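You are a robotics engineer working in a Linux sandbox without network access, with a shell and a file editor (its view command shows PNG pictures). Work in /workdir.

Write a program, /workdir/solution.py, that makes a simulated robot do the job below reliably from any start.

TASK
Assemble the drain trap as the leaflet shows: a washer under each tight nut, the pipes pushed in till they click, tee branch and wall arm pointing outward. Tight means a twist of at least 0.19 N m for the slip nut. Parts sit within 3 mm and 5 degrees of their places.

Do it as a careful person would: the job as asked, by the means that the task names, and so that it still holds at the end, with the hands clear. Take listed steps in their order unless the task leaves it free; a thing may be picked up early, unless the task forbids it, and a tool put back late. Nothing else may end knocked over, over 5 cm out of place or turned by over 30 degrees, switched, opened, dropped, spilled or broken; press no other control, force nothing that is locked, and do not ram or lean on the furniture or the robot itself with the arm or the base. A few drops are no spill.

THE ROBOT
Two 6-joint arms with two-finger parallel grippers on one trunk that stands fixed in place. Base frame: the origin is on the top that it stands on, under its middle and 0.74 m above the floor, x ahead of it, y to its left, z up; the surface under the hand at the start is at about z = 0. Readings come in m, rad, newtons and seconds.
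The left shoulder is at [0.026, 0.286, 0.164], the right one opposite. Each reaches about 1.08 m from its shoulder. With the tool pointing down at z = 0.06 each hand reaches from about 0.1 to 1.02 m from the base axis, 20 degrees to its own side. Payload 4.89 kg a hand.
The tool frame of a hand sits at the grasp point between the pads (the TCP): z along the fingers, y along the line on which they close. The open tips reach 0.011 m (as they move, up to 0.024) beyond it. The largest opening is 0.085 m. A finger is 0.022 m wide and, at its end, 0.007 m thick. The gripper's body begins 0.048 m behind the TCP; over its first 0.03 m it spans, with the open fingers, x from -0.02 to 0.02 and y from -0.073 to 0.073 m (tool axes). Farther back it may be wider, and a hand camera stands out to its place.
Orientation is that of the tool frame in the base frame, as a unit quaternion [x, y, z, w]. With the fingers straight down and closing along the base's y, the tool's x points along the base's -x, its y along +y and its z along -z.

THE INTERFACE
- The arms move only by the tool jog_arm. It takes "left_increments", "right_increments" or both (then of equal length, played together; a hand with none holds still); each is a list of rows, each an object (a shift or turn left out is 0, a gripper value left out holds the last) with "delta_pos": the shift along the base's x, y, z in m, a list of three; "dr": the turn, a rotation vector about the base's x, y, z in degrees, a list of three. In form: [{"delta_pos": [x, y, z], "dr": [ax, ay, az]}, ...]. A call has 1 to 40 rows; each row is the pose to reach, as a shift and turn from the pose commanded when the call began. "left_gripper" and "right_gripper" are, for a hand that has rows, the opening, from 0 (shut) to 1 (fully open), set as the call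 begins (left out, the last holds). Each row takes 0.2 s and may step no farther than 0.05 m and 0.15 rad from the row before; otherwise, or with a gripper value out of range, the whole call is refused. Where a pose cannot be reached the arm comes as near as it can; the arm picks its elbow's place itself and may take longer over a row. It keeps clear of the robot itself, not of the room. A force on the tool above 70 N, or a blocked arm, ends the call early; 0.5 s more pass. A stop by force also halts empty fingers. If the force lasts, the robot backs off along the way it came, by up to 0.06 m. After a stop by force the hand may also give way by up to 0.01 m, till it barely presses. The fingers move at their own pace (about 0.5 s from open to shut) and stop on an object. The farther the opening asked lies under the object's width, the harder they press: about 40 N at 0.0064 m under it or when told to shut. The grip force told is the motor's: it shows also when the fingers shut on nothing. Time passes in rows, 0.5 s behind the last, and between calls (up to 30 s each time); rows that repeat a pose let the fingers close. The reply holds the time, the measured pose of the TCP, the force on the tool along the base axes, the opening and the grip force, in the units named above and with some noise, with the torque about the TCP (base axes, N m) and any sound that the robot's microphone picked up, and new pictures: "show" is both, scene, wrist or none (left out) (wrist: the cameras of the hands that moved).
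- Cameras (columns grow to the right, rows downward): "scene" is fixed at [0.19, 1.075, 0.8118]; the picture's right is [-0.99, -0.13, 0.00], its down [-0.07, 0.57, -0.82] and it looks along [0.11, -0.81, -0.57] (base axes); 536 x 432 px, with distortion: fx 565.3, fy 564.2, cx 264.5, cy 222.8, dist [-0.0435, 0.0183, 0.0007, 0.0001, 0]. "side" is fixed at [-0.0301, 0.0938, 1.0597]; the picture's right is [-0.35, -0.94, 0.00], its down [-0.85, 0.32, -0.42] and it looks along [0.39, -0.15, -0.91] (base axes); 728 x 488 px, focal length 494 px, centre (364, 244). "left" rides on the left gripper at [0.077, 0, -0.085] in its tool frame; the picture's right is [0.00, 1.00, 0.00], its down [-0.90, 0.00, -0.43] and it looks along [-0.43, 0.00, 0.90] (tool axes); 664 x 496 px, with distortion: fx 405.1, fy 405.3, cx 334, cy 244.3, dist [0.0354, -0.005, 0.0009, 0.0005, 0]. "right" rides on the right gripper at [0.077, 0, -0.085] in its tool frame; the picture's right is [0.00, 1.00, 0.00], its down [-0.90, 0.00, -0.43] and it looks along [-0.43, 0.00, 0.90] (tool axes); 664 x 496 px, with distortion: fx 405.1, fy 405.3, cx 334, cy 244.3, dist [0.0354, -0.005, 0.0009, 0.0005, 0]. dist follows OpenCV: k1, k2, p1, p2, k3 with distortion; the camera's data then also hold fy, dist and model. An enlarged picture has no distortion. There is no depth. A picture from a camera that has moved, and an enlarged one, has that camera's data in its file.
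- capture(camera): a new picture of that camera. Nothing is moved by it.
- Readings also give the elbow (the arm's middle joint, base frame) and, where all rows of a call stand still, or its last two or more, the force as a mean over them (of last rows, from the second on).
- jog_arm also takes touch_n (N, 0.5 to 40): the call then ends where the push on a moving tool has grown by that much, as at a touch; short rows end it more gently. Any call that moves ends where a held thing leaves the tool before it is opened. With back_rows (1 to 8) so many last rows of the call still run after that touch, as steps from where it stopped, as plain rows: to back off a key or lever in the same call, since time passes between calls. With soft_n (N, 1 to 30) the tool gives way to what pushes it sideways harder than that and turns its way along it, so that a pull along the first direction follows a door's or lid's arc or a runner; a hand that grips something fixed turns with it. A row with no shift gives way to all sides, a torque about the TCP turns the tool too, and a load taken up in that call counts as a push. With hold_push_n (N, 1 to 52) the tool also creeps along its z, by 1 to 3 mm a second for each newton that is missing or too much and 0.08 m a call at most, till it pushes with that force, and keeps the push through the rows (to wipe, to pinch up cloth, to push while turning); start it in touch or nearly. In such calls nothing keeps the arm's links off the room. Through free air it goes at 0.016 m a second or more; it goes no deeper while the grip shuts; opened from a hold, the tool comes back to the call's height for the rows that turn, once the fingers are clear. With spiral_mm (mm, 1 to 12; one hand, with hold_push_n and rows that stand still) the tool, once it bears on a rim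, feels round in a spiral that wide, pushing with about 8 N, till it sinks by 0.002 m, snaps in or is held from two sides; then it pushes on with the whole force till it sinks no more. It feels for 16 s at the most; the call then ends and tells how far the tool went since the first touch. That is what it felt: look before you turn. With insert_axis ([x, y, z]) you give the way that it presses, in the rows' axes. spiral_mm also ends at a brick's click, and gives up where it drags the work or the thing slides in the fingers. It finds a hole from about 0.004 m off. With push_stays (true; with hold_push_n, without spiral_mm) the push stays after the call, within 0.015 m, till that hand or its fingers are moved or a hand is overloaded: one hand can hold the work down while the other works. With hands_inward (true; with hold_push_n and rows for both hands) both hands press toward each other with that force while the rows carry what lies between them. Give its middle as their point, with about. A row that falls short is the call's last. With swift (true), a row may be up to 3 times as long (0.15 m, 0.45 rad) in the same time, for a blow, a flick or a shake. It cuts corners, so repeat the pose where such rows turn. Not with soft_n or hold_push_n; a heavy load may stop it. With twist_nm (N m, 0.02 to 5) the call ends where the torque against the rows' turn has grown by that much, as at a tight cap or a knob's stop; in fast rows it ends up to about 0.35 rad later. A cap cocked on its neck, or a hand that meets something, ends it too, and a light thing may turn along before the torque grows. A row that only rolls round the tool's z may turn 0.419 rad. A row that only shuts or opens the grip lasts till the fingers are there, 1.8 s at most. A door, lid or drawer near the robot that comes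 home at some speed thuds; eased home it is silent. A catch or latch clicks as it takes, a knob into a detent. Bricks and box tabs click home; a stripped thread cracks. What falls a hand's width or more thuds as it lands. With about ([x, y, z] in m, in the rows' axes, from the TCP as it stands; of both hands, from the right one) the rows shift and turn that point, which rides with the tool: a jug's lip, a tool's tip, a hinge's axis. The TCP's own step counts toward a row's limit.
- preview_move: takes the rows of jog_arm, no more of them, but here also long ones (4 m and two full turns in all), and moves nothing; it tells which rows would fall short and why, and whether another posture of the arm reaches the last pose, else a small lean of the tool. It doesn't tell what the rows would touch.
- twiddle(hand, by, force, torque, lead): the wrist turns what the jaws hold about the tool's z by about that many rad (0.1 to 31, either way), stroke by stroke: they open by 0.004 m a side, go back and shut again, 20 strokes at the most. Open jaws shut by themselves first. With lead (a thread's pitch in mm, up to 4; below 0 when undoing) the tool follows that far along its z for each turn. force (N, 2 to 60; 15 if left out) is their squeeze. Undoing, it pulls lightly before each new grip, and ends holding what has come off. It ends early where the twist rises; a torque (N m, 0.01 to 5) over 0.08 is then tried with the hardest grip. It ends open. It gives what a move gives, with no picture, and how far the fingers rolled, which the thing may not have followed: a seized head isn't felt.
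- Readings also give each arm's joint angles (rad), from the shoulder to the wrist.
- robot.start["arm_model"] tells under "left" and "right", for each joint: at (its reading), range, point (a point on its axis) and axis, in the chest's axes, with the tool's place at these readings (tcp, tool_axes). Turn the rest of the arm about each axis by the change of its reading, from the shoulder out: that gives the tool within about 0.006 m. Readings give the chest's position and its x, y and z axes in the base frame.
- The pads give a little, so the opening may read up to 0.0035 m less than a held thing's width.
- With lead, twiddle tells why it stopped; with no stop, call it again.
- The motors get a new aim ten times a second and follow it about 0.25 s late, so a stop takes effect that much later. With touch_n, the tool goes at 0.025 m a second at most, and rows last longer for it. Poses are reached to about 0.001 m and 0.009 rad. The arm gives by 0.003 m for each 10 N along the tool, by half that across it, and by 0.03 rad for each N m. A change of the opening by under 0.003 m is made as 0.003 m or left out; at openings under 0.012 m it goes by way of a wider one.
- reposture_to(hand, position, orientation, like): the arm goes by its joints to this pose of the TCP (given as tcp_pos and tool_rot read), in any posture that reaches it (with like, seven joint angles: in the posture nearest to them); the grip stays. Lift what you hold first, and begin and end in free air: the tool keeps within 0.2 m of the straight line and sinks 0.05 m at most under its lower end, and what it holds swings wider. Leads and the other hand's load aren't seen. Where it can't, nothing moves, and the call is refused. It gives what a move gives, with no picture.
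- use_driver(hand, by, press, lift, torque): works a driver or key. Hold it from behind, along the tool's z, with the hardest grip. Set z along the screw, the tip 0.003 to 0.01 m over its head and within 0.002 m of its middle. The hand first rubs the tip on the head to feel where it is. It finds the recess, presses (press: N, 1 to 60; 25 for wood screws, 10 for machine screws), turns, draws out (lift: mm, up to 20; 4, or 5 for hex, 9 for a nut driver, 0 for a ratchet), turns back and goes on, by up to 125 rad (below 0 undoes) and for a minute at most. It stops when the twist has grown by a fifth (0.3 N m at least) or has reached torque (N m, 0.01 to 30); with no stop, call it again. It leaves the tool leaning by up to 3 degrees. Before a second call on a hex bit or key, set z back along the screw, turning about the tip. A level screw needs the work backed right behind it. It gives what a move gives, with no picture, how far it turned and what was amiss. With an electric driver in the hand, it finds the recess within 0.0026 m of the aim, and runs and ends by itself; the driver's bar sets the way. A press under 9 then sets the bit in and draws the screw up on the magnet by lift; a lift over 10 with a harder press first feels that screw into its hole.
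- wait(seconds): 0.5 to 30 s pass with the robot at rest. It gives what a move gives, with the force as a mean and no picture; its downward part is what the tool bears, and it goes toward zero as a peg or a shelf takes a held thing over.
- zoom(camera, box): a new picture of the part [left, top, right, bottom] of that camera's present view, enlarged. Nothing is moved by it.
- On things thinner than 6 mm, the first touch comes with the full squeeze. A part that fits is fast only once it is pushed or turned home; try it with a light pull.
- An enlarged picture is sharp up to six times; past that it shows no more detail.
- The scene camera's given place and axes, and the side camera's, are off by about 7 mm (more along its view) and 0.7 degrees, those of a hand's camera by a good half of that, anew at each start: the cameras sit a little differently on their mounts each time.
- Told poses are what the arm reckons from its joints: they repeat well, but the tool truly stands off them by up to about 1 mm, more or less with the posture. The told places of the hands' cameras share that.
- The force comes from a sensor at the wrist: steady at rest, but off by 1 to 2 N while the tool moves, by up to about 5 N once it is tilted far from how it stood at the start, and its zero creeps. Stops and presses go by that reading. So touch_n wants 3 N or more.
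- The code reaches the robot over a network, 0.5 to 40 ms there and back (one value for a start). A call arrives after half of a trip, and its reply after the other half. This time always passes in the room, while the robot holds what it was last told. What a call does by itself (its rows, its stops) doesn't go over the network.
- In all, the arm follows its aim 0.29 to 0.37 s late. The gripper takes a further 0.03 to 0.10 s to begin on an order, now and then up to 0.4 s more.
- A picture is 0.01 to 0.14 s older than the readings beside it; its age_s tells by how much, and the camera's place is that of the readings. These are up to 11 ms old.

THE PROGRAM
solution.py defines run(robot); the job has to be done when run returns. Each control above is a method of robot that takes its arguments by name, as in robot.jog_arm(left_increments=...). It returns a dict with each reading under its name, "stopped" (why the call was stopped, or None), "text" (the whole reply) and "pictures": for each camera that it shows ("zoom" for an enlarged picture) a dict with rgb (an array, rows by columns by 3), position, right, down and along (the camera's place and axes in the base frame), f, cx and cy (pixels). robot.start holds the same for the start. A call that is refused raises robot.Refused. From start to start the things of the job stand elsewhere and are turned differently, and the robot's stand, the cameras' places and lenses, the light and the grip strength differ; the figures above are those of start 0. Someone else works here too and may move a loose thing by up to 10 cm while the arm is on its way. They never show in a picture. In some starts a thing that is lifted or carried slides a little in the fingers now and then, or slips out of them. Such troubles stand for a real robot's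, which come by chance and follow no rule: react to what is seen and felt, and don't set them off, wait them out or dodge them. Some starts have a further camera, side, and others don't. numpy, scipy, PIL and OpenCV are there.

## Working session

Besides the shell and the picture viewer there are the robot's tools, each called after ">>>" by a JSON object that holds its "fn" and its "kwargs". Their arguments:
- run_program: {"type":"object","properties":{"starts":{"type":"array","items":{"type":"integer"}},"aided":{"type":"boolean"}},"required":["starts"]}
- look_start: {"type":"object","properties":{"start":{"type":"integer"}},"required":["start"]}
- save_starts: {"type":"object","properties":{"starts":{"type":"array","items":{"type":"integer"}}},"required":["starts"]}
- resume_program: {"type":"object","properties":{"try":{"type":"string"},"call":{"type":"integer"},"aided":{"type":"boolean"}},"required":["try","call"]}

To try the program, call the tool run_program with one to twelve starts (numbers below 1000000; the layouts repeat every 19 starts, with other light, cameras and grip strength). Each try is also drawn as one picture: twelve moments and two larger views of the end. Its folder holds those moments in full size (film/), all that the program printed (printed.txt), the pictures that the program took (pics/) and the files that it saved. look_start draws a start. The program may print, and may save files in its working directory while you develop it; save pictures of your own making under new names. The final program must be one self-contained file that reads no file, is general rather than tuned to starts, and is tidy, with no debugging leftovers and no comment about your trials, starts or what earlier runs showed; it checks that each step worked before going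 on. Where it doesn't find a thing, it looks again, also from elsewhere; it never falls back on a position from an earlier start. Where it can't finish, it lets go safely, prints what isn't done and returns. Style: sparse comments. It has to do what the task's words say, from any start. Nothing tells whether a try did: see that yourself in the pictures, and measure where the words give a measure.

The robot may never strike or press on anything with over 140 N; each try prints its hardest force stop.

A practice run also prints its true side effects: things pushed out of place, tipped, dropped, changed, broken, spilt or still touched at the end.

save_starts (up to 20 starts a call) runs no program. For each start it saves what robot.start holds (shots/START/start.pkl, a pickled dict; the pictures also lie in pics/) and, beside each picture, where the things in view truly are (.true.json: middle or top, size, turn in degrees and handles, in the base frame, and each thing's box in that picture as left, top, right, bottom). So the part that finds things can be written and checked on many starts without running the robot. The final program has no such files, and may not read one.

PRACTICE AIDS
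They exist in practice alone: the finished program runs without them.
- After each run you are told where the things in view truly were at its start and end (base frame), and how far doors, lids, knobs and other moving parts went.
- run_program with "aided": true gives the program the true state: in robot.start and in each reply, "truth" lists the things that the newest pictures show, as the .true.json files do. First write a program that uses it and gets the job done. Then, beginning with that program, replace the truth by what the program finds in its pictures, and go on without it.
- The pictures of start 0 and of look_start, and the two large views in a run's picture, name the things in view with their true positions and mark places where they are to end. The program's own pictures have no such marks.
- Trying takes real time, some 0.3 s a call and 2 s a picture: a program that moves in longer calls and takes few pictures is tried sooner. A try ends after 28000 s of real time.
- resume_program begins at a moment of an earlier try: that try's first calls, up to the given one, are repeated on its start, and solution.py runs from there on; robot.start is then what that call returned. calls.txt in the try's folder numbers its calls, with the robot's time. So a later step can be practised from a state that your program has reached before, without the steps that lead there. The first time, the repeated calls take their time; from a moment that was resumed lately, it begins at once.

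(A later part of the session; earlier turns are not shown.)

```bash
cd /workdir && cat build.sh && wc -l src/*.py && cat src/a_core.py src/dev.py src/b_arm.py
```

```text
cat src/a_core.py src/dev.py src/b_arm.py src/c_fit.py src/d_shapes.py src/e_find.py src/f_scene.py src/g_eyes.py src/h_hand.py src/i_job.py $1 > solution.py; python3 -c "import solution"
  151 src/a_core.py
  148 src/b_arm.py
  286 src/c_fit.py
  115 src/d_shapes.py
    4 src/dev.py
  172 src/e_find.py
  147 src/f_scene.py
  195 src/g_eyes.py
  242 src/h_hand.py
  276 src/i_job.py
 1736 total
from contextlib import suppress

import numpy as np
import cv2
from scipy.ndimage import gaussian_filter
from scipy.optimize import least_squares
from scipy.spatial.transform import Rotation as Rot

MM = 0.001
UP = np.array([0.0, 0.0, 1.0])
DOWN = np.diag([-1.0, 1.0, -1.0])
CAM_AT = np.array([0.077, 0.0, -0.085])
CAM_TILT = np.radians(25.4)
CAM_AXES = np.array([[0, 1, 0], [-np.cos(CAM_TILT), 0, -np.sin(CAM_TILT)], [-np.sin(CAM_TILT), 0, np.cos(CAM_TILT)]]).T
FULL_OPEN = 0.085
BENCH_X, BENCH_Y = (0.05, 0.52), (-0.62, 0.58)
MAST = [(0.0, 0.0, 0.04, 1.2), (0.04, 0.0, 0.04, 0.11)]
OTHER_BASE = np.array([0.06, -0.42, 0.147])
SHELF_X, SHELF_Z = 0.38, 0.635
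MAX_ROLL = 169.0


def rot(v):
    return cv2.Rodrigues(np.asarray(v, float))[0]


def ry(deg):
    return rot([0, np.radians(deg), 0])


def rz(deg):
    return rot([0, 0, np.radians(deg)])


def heading(deg):
    return rz(deg)[:, 0]


def bearing(v):
    return float(np.degrees(np.arctan2(v[1], v[0])))


def wrap(deg):
    return (deg + 180.0) % 360.0 - 180.0


def unit(v):
    return v / np.linalg.norm(v)


def vec(x, y, z):
    return np.array([x, y, z], float)


def flat(v):
    return float(np.hypot(v[0], v[1]))


def tip_reach(width):
    """How far the fingertips stand beyond the TCP at this opening."""
    return float(np.interp(width, [0.02, 0.038, 0.044, 0.052, 0.07, 0.085], [0.0243, 0.0232, 0.0222, 0.0208, 0.0165, 0.011]))


class Pose:
    """A tool pose: pointing down, turned by yaw (degrees, unwrapped), then leant about the base's x and y (degrees)."""

    def __init__(self, p, yaw=0.0, lean=(0.0, 0.0)):
        self.p = np.array(p, float)
        self.yaw = float(yaw)
        self.lean = np.array(lean, float)
        self.R = rot(np.radians([*self.lean, 0.0])) @ rz(self.yaw) @ DOWN

    @staticmethod
    def of(p, R, near_yaw):
        axis = np.cross(-UP, R[:, 2])
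        size = np.linalg.norm(axis)
        lean = axis * (np.arctan2(size, -R[2, 2]) / size if size > 1e-9 else 1.0)
        yaw = bearing((rot(-lean) @ R @ DOWN)[:, 0])
        return Pose(p, near_yaw + wrap(yaw - near_yaw), np.degrees(lean[:2]))

    @staticmethod
    def pitched(p, yaw, pitch):
        """A positive pitch brings the hand's camera up on top."""
        return Pose(p, yaw, pitch * rz(yaw)[:2, 1])

    def spun(self):
        """This pose at each yaw that the wrist may have for it."""
        return [Pose(self.p, yaw, self.lean) for yaw in wrap(self.yaw) + np.array([-360, 0, 360]) if -290 < yaw < 200]

    def moved(self, d):
        return Pose(self.p + d, self.yaw, self.lean)

    def at(self, z):
        return Pose([self.p[0], self.p[1], z], self.yaw, self.lean)

    def toward(self, other, t):
        return Pose(self.p + t * (other.p - self.p), self.yaw + t * (other.yaw - self.yaw),
                    self.lean + t * (other.lean - self.lean))

    def turn_to(self, other):
        return np.radians(abs(other.yaw - self.yaw) + np.linalg.norm(other.lean - self.lean))

    def world(self, local):
        return self.p + np.asarray(local) @ self.R.T

    def local(self, world):
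        return (np.asarray(world) - self.p) @ self.R


def looking_at(target, yaw, dist, pitch=25.0):
    """The tool pose that has the target in the middle of the hand's picture; at pitch 25 the view is straight down."""
    pose = Pose.pitched(target, yaw, pitch)
    return pose.moved(-pose.R @ (CAM_AT + dist * CAM_AXES[:, 2]))


class Picture:
    def __init__(self, data, mount, fingers):
        self.fingers = fingers
        self.rgb = np.asarray(data['rgb'])
        self.h, self.w = self.rgb.shape[:2]
        self.f = np.array([data['f'], data.get('fy', data['f'])], float)
        self.c = np.array([data['cx'], data['cy']], float)
        self.dist = np.array(data['dist'], float) if 'dist' in data else None
        self.told_p = np.array(data['position'], float)
        u, _, vt = np.linalg.svd(np.array([data['right'], data['down'], data['along']], float).T)
        self.told_R = u @ vt
        self.correct(mount)
        self.channels = None

    def correct(self, mount):
        self.p = self.told_p + self.told_R @ mount[:3]
        self.R = self.told_R @ rot(mount[3:])

    def project(self, points):
        d = (np.asarray(points) - self.p) @ self.R
        n = d[..., :2] / np.maximum(d[..., 2:], 1e-3)
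        if self.dist is not None:
            k1, k2, p1, p2, k3 = self.dist
            x, y = np.clip(n[..., 0], -1.6, 1.6), np.clip(n[..., 1], -1.6, 1.6)
            r2 = x * x + y * y
            k = 1 + r2 * (k1 + r2 * (k2 + r2 * k3))
            n = np.stack([x * k + 2 * p1 * x * y + p2 * (r2 + 2 * x * x),
                          y * k + p1 * (r2 + 2 * y * y) + 2 * p2 * x * y], -1)
        return n * self.f + self.c

    def scale(self, point):
        return self.f[0] / max((np.asarray(point) - self.p) @ self.R[:, 2], 1e-3)

    def inside(self, uv, margin=2):
        return ((uv[..., 0] >= margin) & (uv[..., 0] < self.w - margin)
                & (uv[..., 1] >= margin) & (uv[..., 1] < self.h - margin))
import time  #DEV
np.set_printoptions(suppress=True, linewidth=200, precision=1)  #DEV
def note(*a): print(*a, flush=True)  #DEV
def show(t): return '%s y%.1f ' % (t.p * 1e3, t.yaw) + ('l%s' % t.lean if hasattr(t, 'lean') else 't%.1f s%.2f' % (t.tilt, getattr(t, 'share', 0)))  #DEV


class Trouble(Exception):
    """A step did not work out; it may be tried again."""


class Missing(Trouble):
    def __init__(self, kind, hint=None):
        super().__init__(f'the {kind.name} is not to be found')
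        self.kind, self.hint = kind, hint


class Shifted(Trouble):
    def __init__(self):
        super().__init__('the trap is not where it was')


class Arm:
    def __init__(self, robot, name):
        self.robot, self.name = robot, name
        self.side = 1.0 if name == 'left' else -1.0
        self.mount, self.clicks = np.zeros(6), 0
        self.lens = robot.start['pictures'][name]
        self.shoulder = np.add(robot.start['arm_model'][name]['point'][0], robot.start['chest position'])
        self.read(robot.start)
        self.resume()

    def read(self, reply):
        n = self.name
        joints = reply[n + '_joint angles']
        self.pose = Pose.of(reply[n + '_tcp_pos'], Rot.from_quat(reply[n + '_tool_rot']).as_matrix(),
                            self.side * np.degrees(joints[6] - joints[0]))
        self.force = np.array(reply.get(n + '_mean force', reply[n + '_wrist_force']))
        self.torque = np.array(reply[n + '_torque'])
        self.width = reply[n + '_grip_width']
        self.stopped = reply.get('stopped')
        self.clicks += 'snap' in str(reply.get('heard'))
        self.reply = reply  #DEV
        if reply.get('heard') or self.stopped and 'as was asked' not in self.stopped and 'twist at' not in self.stopped: note('  ! t%.0f' % reply['clock'], reply.get('heard'), '|', (self.stopped or '')[:130], show(self.pose))  #DEV

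    def resume(self):
        """Rows count from the commanded pose, which after a stop is known only by the readings."""
        self.aim, self.readings = self.pose, 1

    def rows(self, poses):
        rows, last = [], np.zeros(3)
        for pose in poses:
            turn = Rot.from_matrix(pose.R @ self.aim.R.T).as_rotvec(degrees=True)
            if np.linalg.norm(turn - last) > 180:
                turn -= 360 * unit(turn)
            rows.append({'delta_pos': (pose.p - self.aim.p).tolist(), 'dr': turn.tolist()})
            last = turn
        return {self.name + '_increments': rows}

    def call(self, control, **arguments):
        try:
            return getattr(self.robot, control)(**arguments)
        except self.robot.Refused as refusal:
            raise Trouble(f'the robot refused a call: {refusal}')

    def jog(self, poses, opening=None, **options):
        if opening is not None:
            options[self.name + '_gripper'] = float(np.clip(opening / FULL_OPEN, 0, 1))
        self.read(self.call('jog_arm', **self.rows(poses), **options))
        self.aim = poses[-1]
        if np.linalg.norm(self.pose.p - self.aim.p) > 0.025 or self.pose.turn_to(self.aim) > 0.15:
            self.stopped = self.stopped or 'out of reach'
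        if self.stopped or 'hold_push_n' in options:
            self.resume()

    def twiddle(self, by, lead):
        self.read(self.call('twiddle', hand=self.name, by=by, force=15, torque=0.3, lead=lead))
        self.resume()
        note(' twiddle', show(self.pose), self.reply.get('fingers rolled'), self.reply.get('strokes'))  #DEV
        return 'twist' in str(self.stopped)

    def steps(self, way, step, turn):
        poses, last = [], self.aim
        for pose in way:
            n = int(np.ceil(max(np.linalg.norm(pose.p - last.p) / step, last.turn_to(pose) / turn, 1e-3)))
            poses += [last.toward(pose, (i + 1) / n) for i in range(n)]
            last = pose
        return poses

    def move(self, *way, step=0.03, turn=0.13, opening=None, **options):
        poses = self.steps(way, step, turn) + [way[-1]] * 2
        n = 40 if self.aim.turn_to(way[-1]) < 2.6 else 20
        for i in range(0, len(poses), n):
            self.jog(poses[i:i + n], opening, **options)
            if self.stopped:
                return False
        return True

    def go(self, *way, **options):
        """Moves through free air to the end of the way."""
        for _ in range(3):
            if not self.move(*way, **options):
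                raise Trouble('the arm was stopped on its way')
            off = np.linalg.norm(self.pose.p - self.aim.p)
            if off < 1.5 * MM and self.pose.turn_to(self.aim) < 0.02:
                self.readings = min(self.readings + 1, 5)
                self.aim = self.aim.toward(self.pose, 1 / self.readings)
                return
            self.resume()
            way = way[-1:]
        if off > 3 * MM:
            raise Trouble('the arm fell short of its goal')

    def shift(self, d, **options):
        return self.move(self.aim.moved(d), **options)

    def grip(self, opening):
        self.jog([self.aim] * 5, opening)

    def can(self, *way):
        text = self.call('preview_move', **self.rows(self.steps(way, 1.0, 1.5)))['text']
        self.why = text  #DEV
        return 'fall short' not in text

    def links(self, pose):
        """The wrist's middle and the forearm's two ends at this pose, the wrist's roll (degrees) and the stretch."""
        z = pose.R[:, 2]
        wrist = pose.p - 0.242 * z
        azimuth = bearing(wrist - self.shoulder) + self.side * np.degrees(np.arcsin(min(0.134 / flat(wrist - self.shoulder), 1)))
        across = heading(azimuth + 90)
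        link = unit(np.cross(z, across))
        roll = pose.yaw - azimuth
        roll += wrap(np.degrees(np.arctan2(-link @ pose.R[:, 1], -link @ pose.R[:, 0])) - roll)
        end = wrist - 0.1 * link + self.side * 0.134 * across
        stretch = np.linalg.norm(end - self.shoulder)
        along = (end - self.shoulder) / stretch
        c = np.clip((0.425 ** 2 + stretch ** 2 - 0.392 ** 2) / (2 * 0.425 * stretch), -1, 1)
        elbow = self.shoulder + 0.425 * (c * along + np.sqrt(1 - c * c) * np.cross(along, across))
        return wrist, end, elbow, roll, stretch

    def shot(self, data):
        return Picture(data, self.mount, Fingers(self.pose, self.width))

    def picture(self):
        return self.shot(self.robot.capture(camera=self.name)['pictures'][self.name])

    def zoom(self, centre, radius):
        R = self.pose.R @ CAM_AXES
        view = self.shot(dict(self.lens, position=self.pose.world(CAM_AT), right=R[:, 0], down=R[:, 1], along=R[:, 2]))
        half = np.clip(radius * view.scale(centre), view.h / 12, view.h / 2) * np.array([view.w / view.h, 1.0])
        uv = np.clip(view.project(centre), half, [view.w, view.h] - half)
        box = [int(round(v)) for v in (*(uv - half), *(uv + half))]
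        return self.shot(self.robot.zoom(camera=self.name, box=box)['pictures']['zoom'])
```

```bash
cd /workdir && cat src/h_hand.py
```

```text
def holding(held, part, near_yaw):
    """The tool pose at which a part that sits in the hand like held stands like part."""
    R = part.R @ held.R.T
    return Pose.of(part.p - R @ held.p, R, near_yaw)


class Grip:
    """A way to hold a part: the hand is turned round its axis by offset and pitched against it (degrees).
    Past 45 degrees it takes the part from the side, past 90 from below."""

    def __init__(self, kind, offset, pitch=0):
        self.sideways, self.inverted = 45 < abs(pitch) <= 90, abs(pitch) > 90
        self.width, bite = np.array((kind.side if self.sideways else kind.top)[:2]) * MM
        c, s = np.cos(np.radians(pitch)), abs(np.sin(np.radians(pitch)))
        crossing = vec(-7 * MM * np.sign(pitch) * c, 0, tip_reach(self.width) - 10 * MM * s * s)
        depth = bite - (11 - 7 * abs(c) + 10 * s * abs(c)) * s * MM
        pose = Pose.pitched(-(kind.length - depth if self.inverted else depth) * UP, offset, pitch)
        self.held = Thing(kind.free, np.zeros(3)).within(pose.moved(-pose.R @ crossing))
        self.play = min(bite / 3, 4 * MM)

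    def on(self, part, near_yaw=0.0):
        return holding(self.held, part, near_yaw)


def grips_for(part):
    """The grips that suit a part as it lies, with their costs."""
    kind, pitches = part.kind, []
    if part.tilt < 70:
        pitches += [(pitch, kind.top, abs(pitch) / (8 if pitch > 0 else 4)) for pitch in kind.pitches]
    if 30 < part.tilt < 140:
        pitches += [(pitch, kind.side, cost) for pitch, cost in ((55, 8), (65, 7), (75, 9), (90, 13))]
    if part.tilt > 110 and kind is NUT:
        pitches += [(pitch, kind.top, 12 + cost) for pitch, cost in ((140, 0), (148, 1), (156, 4), (-116, 0), (-124, 0), (-132, 2))]
    return [(Grip(kind, offset, pitch), cost + extra) for pitch, way, cost in pitches for offset, extra in way[2]]


class Hand:
    """Takes, carries and sets down parts."""

    def __init__(self, eyes):
        self.eyes, self.scene, self.arm = eyes, eyes.scene, eyes.arm
        self.grip, self.gripped = None, 0.0

    def snags(self, part, pose):
        """The cost of what the close views of a fallen part show where the fingertips would come down."""
        x, y = np.mgrid[-13:14:2, 0:11:2].reshape(2, -1) * MM
        opening = part.kind.opening
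        tips = [pose.world(np.column_stack([x, sign * (opening / 2 + y), 0 * x + tip_reach(opening)])) for sign in (1, -1)]
        return 30 * sum(roughness(part.pics[0], points, part) for points in tips)

    def ways_to_take(self, part, end=None, detour=20):
        """A grip with which the wrist cannot bring the part to its end costs detour more."""
        scene, kind, fallen = self.scene, part.kind, part.shape is part.kind.fallen
        columns, at_end = scene.columns(part.p), scene.columns(end and end.p)
        middles, _, rises = part.slices()
        for grip, cost in grips_for(part):
            pose = grip.on(part)
            if np.linalg.norm(pose.lean) > 66 or fingertips(pose, grip.width)[:, 2].min() < np.min(middles[:, 2] - rises) + 2 * MM:
                continue
            cost += (np.linalg.norm(pose.lean) / 25) ** 2 + 20 * pose.R[2, 1] ** 2 + (self.snags(part, pose) - 40 if fallen else 0)
            for pose in pose.spun():
                extra = abs(pose.yaw + 60) / 200 + scene.cost(pose, kind.opening, columns)
                if extra < np.inf and end and kind.keyed and not grip.sideways:
                    lasts = grip.on(end).spun() if detour < np.inf else [grip.on(end, pose.yaw)]
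                    extra += min([scene.cost(last, kind.width, at_end) for last in lasts] + [detour])
                if extra < np.inf:
                    yield cost + extra, [scene.lifted(pose), pose], part, grip

    def close_on(self, ways, kind):
        """Closes the fingers on the part that is easiest to take, and returns it as listed."""
        scene, arm = self.scene, self.arm
        _, (_, pose), listed, grip = scene.reach(ways, kind.opening)
        fallen = listed.shape is kind.fallen

        def sight(part, span, turn, least):
            part = self.eyes.measure(part, span, turn * np.array([fallen, fallen, fallen or kind.keyed]))
            note('take', kind.name, show(arm.pose), 'part', show(part))  #DEV
            if part.share < least - 0.15 * fallen:
                if listed in scene.loose:
                    scene.loose.remove(listed)
                raise Missing(kind, listed)
            return part, grip.on(part, pose.yaw)

        part, pose = sight(listed, (8, 8, 3), 3 if fallen else 6, 0.5)
        arm.go(pose.at(arm.aim.p[2]))
        if not arm.move(pose, step=0.005, touch_n=6):
            short = arm.pose.p[2] - pose.p[2]
            note(' short', short * 1e3, arm.force, arm.torque.tolist())  #DEV
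            if short > grip.play:
                scene.balked += list(fingertips(pose, kind.opening))
                arm.go(scene.lifted(arm.aim), step=0.01)
                sight(part, (3, 3, 3), 2, 0.5)
                raise Trouble(f'the fingers cannot get round the {kind.name}')
            arm.shift(0.7 * MM * UP)
        elif np.linalg.norm(arm.pose.p - arm.aim.p) > 2.5 * MM:
            scene.balked.append(arm.links(arm.aim)[0])
            raise Trouble(f'the {kind.name} is out of reach')
        part, pose = sight(part, (4, 4, 1), 1 if fallen else 2, 0.42)
        if flat(pose.p - arm.pose.p) > 0.9 * MM:
            arm.move(pose.at(arm.aim.p[2]), step=0.001, touch_n=6)
        arm.grip(grip.width - 0.012)
        note(' closed', show(arm.pose), arm.width * 1e3, arm.force, arm.reply['left_gripper_force'])  #DEV
        if abs(arm.width - grip.width) > 4 * MM:
            arm.grip(kind.opening)
            scene.balked += list(fingertips(pose, kind.opening))
            raise Trouble(f'the fingers have missed the {kind.name}')
        listed.p, listed.R = part.p, part.R
        scene.held = Thing(kind.fallen if grip.sideways or grip.inverted else kind.free, part.p, part.R).within(arm.pose)
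        scene.held.p[1] = 0
        self.grip, self.gripped = grip, arm.width
        return listed

    def pick(self, kind, parts, end=None):
        if not parts:
            raise Missing(kind)
        self.scene.loose.remove(self.close_on([way for part in parts for way in self.ways_to_take(part, end)], kind))
        self.arm.go(self.arm.aim.moved(0.035 * UP), step=0.008)
        if self.grip.inverted:
            raise Missing(kind, self.stand_on_edge())

    def has_part(self):
        return bool(self.scene.held) and self.arm.width > self.gripped - 8 * MM

    def vacant(self, kinds):
        """The places on the trays that parts of these kinds have left."""
        return [home for home in self.scene.homes if home.kind in kinds
                and all(part is not home and flat(part.middle - home.p) > 0.055 for part in self.scene.loose)]

    def stand_on_edge(self):
        """Turns a nut that lay upside down half way back, and leaves it on a tray to be taken anew."""
        scene, arm, held = self.scene, self.arm, self.scene.held
        columns, options = scene.columns(), []
        pitch = wrap(2 * np.degrees(np.arctan2(held.axis[2], held.axis[0]))) / 2
        for home in self.vacant((NUT, WASHER)):
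            for yaw in range(-270, 180, 15):
                pose = Pose.pitched(np.zeros(3), yaw, pitch)
                pose = pose.moved(vec(*home.p[:2], TRAY_FLOOR + 0.029) - pose.world(held.middle))
                options.append((scene.cost(pose, arm.width, columns) + flat(home.p - arm.aim.p), [scene.lifted(pose), pose]))
        pose = scene.reach(options)[1][1]
        arm.go(pose.moved(0.025 * UP), step=0.01)
        arm.move(pose.moved(-0.008 * UP), step=0.002, touch_n=3)
        nut = held.on(arm.pose)
        note(' on edge', show(arm.pose), show(nut), arm.stopped)  #DEV
        arm.shift(0.4 * MM * UP)
        self.let_go(NUT)
        return nut

    def bring(self, end, yaws, aside):
        """Brings the held part upright over its end, or that far aside of it, at the best of the (yaw, cost) pairs."""
        scene, width, options = self.scene, self.arm.width, []
        columns, at_end = scene.columns(), scene.columns(end)
        for yaw, extra in yaws or [(yaw, 0) for yaw in range(0, 360, 20)]:
            for pose in holding(scene.held, Thing(None, end, rz(yaw)), 0).spun():
                cost = extra + scene.cost(pose, width, at_end) + abs(pose.yaw + 60) / 100
                if cost < np.inf:
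                    first = scene.lifted(pose.moved(aside * heading(pose.yaw)))
                    options.append((cost + scene.cost(first, width, columns), [first, pose.at(max(first.p[2], scene.lifted(pose).p[2])), pose], yaw))
        return scene.reach(options)[2]

    def lower(self, end, yaw, travel, ground):
        """Lowers the held part by travel to its end, feeling for the opening if it lands on a rim, but not so far that the
        fingertips would come below ground. Returns how much of that way is left."""
        scene, arm = self.scene, self.arm

        def above(height):
            return holding(scene.held, Thing(None, end + height * UP, rz(yaw)), arm.aim.yaw)

        def gap():
            if not self.has_part():
                raise Missing(scene.held.kind)
            note('  gap', (arm.pose.p - above(0).p) * 1e3, arm.force, bool(arm.stopped))  #DEV
            return arm.pose.p[2] - above(0).p[2]

        arm.go(above(0).at(max(arm.aim.p[2], above(travel + 0.014).p[2])), above(travel + 0.014))
        self.eyes.measure_held(3)
        corners = above(0).world([(x, 0, tip_reach(arm.width)) for x in (-0.011, 0.011)])
        short = max(ground - corners[:, 2].min(), 0)
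        if short > travel / 2:
            arm.move(above(short + 0.5 * MM), step=0.002, touch_n=3)
            return max(gap() - short - MM, 0)
        arm.go(above(travel + 0.003))
        for touch in (3, 5):
            on_rim = not arm.move(above(travel - 0.006), step=0.001, touch_n=touch) and gap() > travel - min(0.004, travel / 2)
            if not on_rim:
                break
        if on_rim:
            arm.jog([arm.aim] * 3, hold_push_n=8, spiral_mm=3 + self.grip.sideways, insert_axis=[0, 0, -1])
            arm.move(above(0).moved(arm.pose.p - above(0).p), turn=0.02)
            note('  spiral', arm.reply['text'][-160:].replace('\n', ' | '))  #DEV
        elif not arm.stopped or gap() > 0.004:
            arm.move(above(max(short, 0.003) if scene.held.kind.is_pipe else -0.004), step=0.002, touch_n=5)
            if not arm.stopped and not scene.held.kind.is_pipe:
                raise Shifted()
        return gap()

    def set_in(self, seat, yaws=None):
        """Sets the held part into its seat and keeps hold of it; returns where it is to end, and its yaw."""
        scene, kind = self.scene, self.scene.held.kind
        mouth = Thing(kind.mouth, scene.trap.world(seat.p))
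        yaw = self.bring(mouth.p + kind.rest * UP, yaws, 0 if self.grip.sideways else 0.058)
        if not self.grip.sideways:
            held = [scene.held.on(self.arm.pose)]
            seen = self.eyes.measure(mouth, (8, 8, 1), others=held)
            note(' seat', show(self.arm.pose), show(seen), 'change', (seen.p - mouth.p) * 1e3)  #DEV
            if seen.share < 0.45 and kind is NUT and locate(seen.pics, Thing(SOCKET, mouth.p), held, (8, 8, 1)).share > 0.7:
                scene.fitted.remove(scene.part_at(seat, WASHER))
                raise Missing(WASHER)
            if seen.share < 0.45:
                raise Shifted()
            mouth = seen
        if not self.eyes.measure_held(10):
            raise Trouble(f'the {kind.name} is askew in the fingers')
        end = mouth.p + kind.rest * UP
        gap = self.lower(end, yaw, kind.travel, mouth.p[2] + {WASHER: 0, NUT: -0.02}.get(kind, NUT_TIGHT + MM))
        if gap > kind.travel - min(0.008, kind.travel / 2):
            raise Trouble(f'the {kind.name} does not go in')
        return end, yaw

    def let_go(self, kind):
        arm = self.arm
        arm.resume()
        arm.grip(kind.opening)
        self.scene.held = None
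        arm.go(arm.aim.moved(-(0.06 if arm.aim.R[2, 2] > -0.75 else kind.top[1] * MM + 0.02) * arm.aim.R[:, 2]), step=0.01)

    def put_down(self, home=None):
        """Sets the held part down at this place on a tray, else at the nearest free one of its kind."""
        scene, kind = self.scene, self.scene.held.kind
        home = home or min(self.vacant([kind]), key=lambda home: flat(home.p - self.arm.aim.p), default=None)
        if not home:
            raise Trouble(f'there is no room for the {kind.name}')
        end = vec(*home.p[:2], TRAY_FLOOR + kind.length)
        yaw = self.bring(end, [(home.yaw, 0)] * int(kind.keyed), 0.0)
        self.eyes.measure_held(10)
        if not kind.is_pipe:
            self.arm.move(holding(scene.held, Thing(None, end - 0.005 * UP, rz(yaw)), self.arm.aim.yaw), step=0.004, touch_n=3)
        elif self.lower(end, yaw, 0.027, HOLDER_TOP + MM) > 0.012:
            raise Trouble(f'the {kind.name} cannot be set down')
        self.let_go(kind)
        scene.loose.append(Thing(kind.shape, end, rz(yaw)))
```

```bash
cd /workdir && cat src/i_job.py x3.py
```

```text
class Seat:
    """One of the three sockets, in the trap's frame, and the way that a branch in it is to point."""

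    def __init__(self, x, z, outward):
        self.p, self.outward = vec(x, 0, z) * MM, outward


class Job:
    def __init__(self, robot):
        self.arm, self.spare = Arm(robot, 'left'), Arm(robot, 'right')
        self.scene = Scene(self.arm)
        self.eyes = Eyes(self.scene)
        self.hand = Hand(self.eyes)
        self.bound_for = None

    def make_room(self):
        """One hand does the work; the other waits high up, out of its way."""
        for arm in (self.arm, self.spare):
            arm.go(arm.aim.at(max(arm.aim.p[2], 0.315)), Pose([0.46, arm.side * 0.3, 0.32]))
        self.spare.go(Pose([0.46, -0.15, 0.32]), Pose([0.29, 0.02, 0.32]), Pose([0.25, -0.02, 0.55]), Pose([0.25, -0.05, 0.78], 0, (30, -30)))

    def look_round(self):
        self.scene.trap = self.eyes.find_board()
        self.eyes.calibrate()
        self.eyes.orient_trap()
        note('trap', show(self.scene.trap))  #DEV
        self.eyes.list_parts()

    def end_of(self, kind, seat):
        trap = self.scene.trap
        return Thing(kind.shape, trap.world(seat.p + kind.rest * UP), rz(trap.yaw + seat.outward))

    def fetch(self, kind, seat):
        """Picks up a part of this kind, unless one is in the hand; one that lies on the trap goes first."""
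        self.bound_for = self.end_of(kind, seat)
        if not self.scene.held:
            parts = [part for part in self.scene.loose if part.kind is kind]
            in_the_way = [part for part in parts if np.linalg.norm(part.p - self.bound_for.p) < 0.045]
            self.hand.pick(kind, in_the_way or parts, self.bound_for)

    def inspect(self, kind, end, yaw=0.0):
        expected = Thing(kind.seated, end, rz(yaw))
        if self.arm.aim.R[2, 2] > -0.75:
            self.scene.loose.append(expected)
            try:
                self.scene.look(expected.middle, 0.2, 15)
            finally:
                self.scene.loose.remove(expected)
        part = self.eyes.measure(expected, (4, 4, 7 if kind.is_pipe else 4), (3, 3, 3 * kind.keyed))
        note(' placed', show(part), 'off', (part.p - end) * 1e3)  #DEV
        if part.share < 0.4:
            raise Missing(kind, expected)
        return part

    def put_on(self, kind, seat, slack):
        self.fetch(kind, seat)
        end, _ = self.hand.set_in(seat)
        self.hand.let_go(kind)
        part = self.inspect(kind, end)
        if flat(part.p - end) > 2 * MM or part.p[2] - end[2] > slack or part.tilt > 3.5:
            self.scene.loose.append(Thing(kind.shape, part.p))
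            raise Trouble(f'the {kind.name} does not sit right')
        self.scene.fitted.append(part.within(self.scene.trap))

    def fit_washer(self, seat):
        self.put_on(WASHER, seat, 1.7 * MM)

    def come_onto(self, part, pose_at, opening):
        """Goes over a fitted part and down to pose_at(part, yaw), or to the first touch."""
        scene, arm, columns = self.scene, self.arm, self.scene.columns(part.p)
        poses = [pose_at(part, yaw) for yaw in range(-130, 0, 20)]
        yaw = scene.reach([(abs(pose.yaw + 70) / 20 + scene.cost(pose, opening, columns), [scene.lifted(pose), pose])
                           for pose in poses], opening)[1][1].yaw
        part = self.eyes.measure(part, (6, 6, 4), (0, 0, 3 * part.kind.keyed))
        note(' onto', show(arm.pose), show(part))  #DEV
        if part.share < 0.4:
            raise Shifted()
        arm.go(pose_at(part, yaw).at(arm.aim.p[2]))
        arm.move(pose_at(part, yaw), step=0.003, touch_n=5)
        return part

    def come_round(self, nut):
        return self.come_onto(nut, lambda nut, yaw: Grip(NUT, yaw).on(Thing(None, nut.p), yaw), NUT.opening)

    def is_tight(self):
        """Tries the nut between the open fingers with a small turn in the hardest grip."""
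        arm = self.arm
        zero = arm.torque[2]
        arm.grip(NUT.width - 0.012)
        for _ in range(6):
            arm.jog([Pose(arm.aim.p, arm.aim.yaw - 1.5, arm.aim.lean)] * 3)
            note('  twist %.2f' % (arm.torque[2] - zero), arm.force, arm.width)  #DEV
            if arm.torque[2] - zero > 0.28:
                return True
        return False

    def fit_nut(self, seat):
        scene, arm = self.scene, self.arm
        if not scene.part_at(seat, WASHER):
            self.fit_washer(seat)
        if not scene.part_at(seat, NUT):
            self.put_on(NUT, seat, 2.5 * MM)
        listed = scene.part_at(seat, NUT)
        nut = self.come_round(listed.on(scene.trap))
        if arm.stopped:
            raise Shifted()
        tight = any(arm.twiddle(8.0, 3.0) and self.is_tight() for _ in range(4))
        self.hand.let_go(NUT)
        end = vec(*nut.p[:2], scene.trap.world(seat.p)[2] + NUT_TIGHT)
        nut = self.inspect(NUT, end)
        listed.p = scene.trap.local(nut.p)
        if tight and nut.p[2] - end[2] < 2.2 * MM:
            return
        if nut.p[2] - end[2] > 3.5 * MM:
            if tight:
                self.come_round(nut)
                arm.twiddle(-8.0, -3.0)
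                self.hand.let_go(NUT)
            scene.fitted.remove(listed)
            scene.loose.append(Thing(NUT.shape, nut.p))
        raise Trouble('the slip nut does not tighten')

    def push(self):
        """Pushes down, a little harder each time, until a click, or until the fingers slide."""
        arm = self.arm
        clicks, zero, loaded_at = arm.clicks, min(arm.force[2], 0), None
        for _ in range(30):
            arm.shift(-1.5 * MM * UP, step=0.001)
            note('  push', arm.pose.p * 1e3, arm.force)  #DEV
            if loaded_at is None and arm.force[2] - zero > 8:
                loaded_at = arm.pose.p[2]
            if arm.clicks > clicks or arm.stopped or arm.force[2] - zero > 38 or (loaded_at or 0) - arm.pose.p[2] > 0.007:
                break
        arm.move(arm.pose, step=0.004)
        return arm.clicks > clicks

    def press(self, part):
        """Presses a pipe home with the fingertips on its top."""
        kind = part.kind
        opening, along, top = (0.0, 0.006, 0.014) if kind is WALL_ARM else (kind.width - 0.014, 0.0, 0.0)

        def pose_at(part, yaw):
            return Pose(part.world([along, 0, top]) + (tip_reach(opening) - 0.002) * UP, yaw)

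        self.come_onto(part, pose_at, opening)
        clicked = self.push()
        self.arm.go(self.arm.aim.moved(0.03 * UP), step=0.01)
        self.arm.grip(kind.opening)
        return clicked

    def fit_pipe(self, kind, seat):
        scene, hand, pushed, clicked = self.scene, self.hand, False, False
        if kind.keyed and not scene.held:
            self.eyes.recheck_trap()
        goal = self.end_of(kind, seat)
        if not scene.part_at(seat, kind):
            self.fetch(kind, seat)
            offs = [(off, 2 * abs(off)) for off in (0, 8, -8)] + [(off, 17 + abs(off) / 8) for off in range(-120, 121, 15)]
            end, yaw = hand.set_in(seat, [(goal.yaw + off, cost / (1 + 4 * hand.grip.sideways)) for off, cost in offs if kind.keyed])
            pushed = not hand.grip.sideways and (not kind.keyed or yaw == goal.yaw)
            clicked = pushed and self.push()
            hand.let_go(kind)
            scene.fitted.append(self.inspect(kind, end, yaw).within(scene.trap))
        listed = scene.part_at(seat, kind)
        part = listed.on(scene.trap)
        if not pushed:
            part = hand.close_on(list(hand.ways_to_take(Thing(kind.seated, part.p, rz(part.yaw)), goal, np.inf)), kind)
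            yaw = goal.yaw if kind.keyed else part.yaw
            self.arm.move(holding(scene.held, Thing(None, part.p, rz(yaw)), self.arm.aim.yaw), turn=0.04)
            clicked = self.push()
            hand.let_go(kind)
            listed.R = rz(yaw - scene.trap.yaw)
            part = self.inspect(kind, part.p, yaw)
        if not clicked:
            clicked = self.press(part)
            part = self.inspect(kind, part.p, part.yaw)
        listed.p, listed.R = scene.trap.local(part.p), scene.trap.R.T @ part.R
        if part.p[2] - goal.p[2] > (2.5 if clicked else 0.8) * MM:
            raise Trouble(f'the {kind.name} does not click home')
        if kind.keyed and abs(wrap(part.yaw - goal.yaw)) > 4.5:
            raise Trouble(f'the {kind.name} does not point outward')

    def clear_overhang(self, seat):
        """Moves any part that the wall arm would hide from the hand to a place that another part has left."""
        scene, hand = self.scene, self.hand

        def awkwardness(part):
            held, scene.held = scene.held, None
            scene.fitted.append(self.end_of(WALL_ARM, seat).within(scene.trap))
            cost = min([way[0] for way in hand.ways_to_take(part)], default=np.inf)
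            scene.fitted.pop()
            scene.held = held
            return cost

        self.bound_for = None
        while scene.held or (hidden := [part for part in scene.loose if part.kind is not WALL_ARM and awkwardness(part) > 8]):
            kind = (scene.held or hidden[0]).kind
            note('hidden', kind.name)  #DEV
            homes = hand.vacant([TEE, TAILPIECE] if kind.is_pipe else [WASHER, NUT])
            costs = [awkwardness(Thing(kind.shape, vec(*home.p[:2], TRAY_FLOOR + kind.length))) for home in homes]
            if not scene.held:
                if min(costs, default=np.inf) > 8:
                    return
                hand.pick(kind, hidden[:1])
            hand.put_down(homes[int(np.argmin(costs))])

    def recover(self, trouble):
        """Gets the hand clear and finds out how things stand now."""
        scene, arm = self.scene, self.arm
        arm.resume()
        if scene.held and not self.hand.has_part():
            kind, scene.held = scene.held.kind, None
            trouble = Missing(kind, self.bound_for)
            arm.grip(kind.opening)
        arm.go(scene.lifted(arm.aim), step=0.01)
        if isinstance(trouble, Missing):
            if scene.held:
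                self.hand.put_down()
            arm.grip(FULL_OPEN)
            self.eyes.search(trouble.kind, trouble.hint)
        if isinstance(trouble, Shifted):
            self.eyes.recheck_trap()

    def attempt(self, step, *arguments):
        last = None
        for _ in range(10):
            try:
                if last:
                    self.recover(last)
                return step(*arguments)
            except Trouble as trouble:
                note('TROUBLE t%.0f' % self.arm.reply['clock'], trouble)  #DEV
                last = trouble
        raise last

    def withdraw(self):
        """Sets down what is still in the hand, and lifts the hand clear."""
        scene, arm = self.scene, self.arm
        arm.resume()
        if self.hand.has_part():
            try:
                self.hand.put_down()
            except Trouble:
                arm.move(arm.aim.at(0.02), step=0.004, touch_n=4)
                arm.grip(FULL_OPEN)
        scene.held = None
        arm.go(scene.lifted(arm.aim), step=0.01)
        scene.reach([(abs(yaw - arm.aim.yaw), [Pose([0.3, 0.2, 0.31], yaw)]) for yaw in range(-180, 91, 30)])


def run(robot):
    job = Job(robot)
    a, b, top = Seat(-46, 0, 180), Seat(46, 0, 0), Seat(-46, 86, 0)
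    steps = [('finding the trap', job.look_round),
             ('washer on A', job.fit_washer, a), ('nut on A', job.fit_nut, a),
             ('washer on B', job.fit_washer, b), ('nut on B', job.fit_nut, b),
             ('tee', job.fit_pipe, TEE, a),
             ('room for the wall arm', job.clear_overhang, b), ('wall arm', job.fit_pipe, WALL_ARM, b),
             ('washer on the tee', job.fit_washer, top), ('nut on the tee', job.fit_nut, top),
             ('tailpiece', job.fit_pipe, TAILPIECE, top)]
    t0 = time.time()  #DEV
    try:
        job.make_room()
        while steps:
            note('== %s t%.0f real %.0f' % (steps[0][0], job.arm.reply['clock'], time.time() - t0))  #DEV
            job.attempt(*steps[0][1:])
            steps.pop(0)
    except Trouble as trouble:
        print(f'Stopped because {trouble}. Not done: ' + ', '.join(step[0] for step in steps) + '.')
    try:
        job.withdraw()
    except Trouble as trouble:
        print(f'The hand is not back at its resting place because {trouble}.')
    note('END', len(steps), 't%.0f real %.0f' % (job.arm.reply['clock'], time.time() - t0), '\n' + ' ' * 1500)  #DEV


_run, _jog, _init = run, Arm.jog, Job.__init__
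PLAN = {}
def _job_init(self, robot):
    _init(self, robot); self.arm.job = self
    rng = np.random.default_rng(int(robot.start['pictures']['left']['rgb'].sum()) + SEED)
    for kind, p in zip(KINDS, ODDS):
        if rng.random() < p: PLAN[kind] = [int(rng.integers(0, kind.count)), int(rng.uniform(6, 62))]
    note('PLAN', {k.name: v for k, v in PLAN.items()})
def _slip(self, poses, opening=None, **options):
    job = getattr(self, 'job', None); held = job and job.scene.held
    if held and held.kind in PLAN and not options and sum(p.kind is held.kind for p in job.scene.fitted) >= PLAN[held.kind][0]:
        n = PLAN[held.kind][1]
        if n < len(poses):
            del PLAN[held.kind]
            if n: _jog(self, poses[:n])
            _jog(self, poses[n:n + 3], held.kind.opening + 0.01)
            _jog(self, [self.aim] * 2, held.kind.width - 0.012 - 0.007 * (held.kind is TAILPIECE))
            self.stopped = 'slipped'; self.resume(); note('SLIP', held.kind.name, show(self.pose))
            return
        PLAN[held.kind][1] -= len(poses)
    _jog(self, poses, opening, **options)
Job.__init__, Arm.jog = _job_init, _slip
SEED, ODDS = 0, (1, 1, 0.6, 0.6, 0.8)
```

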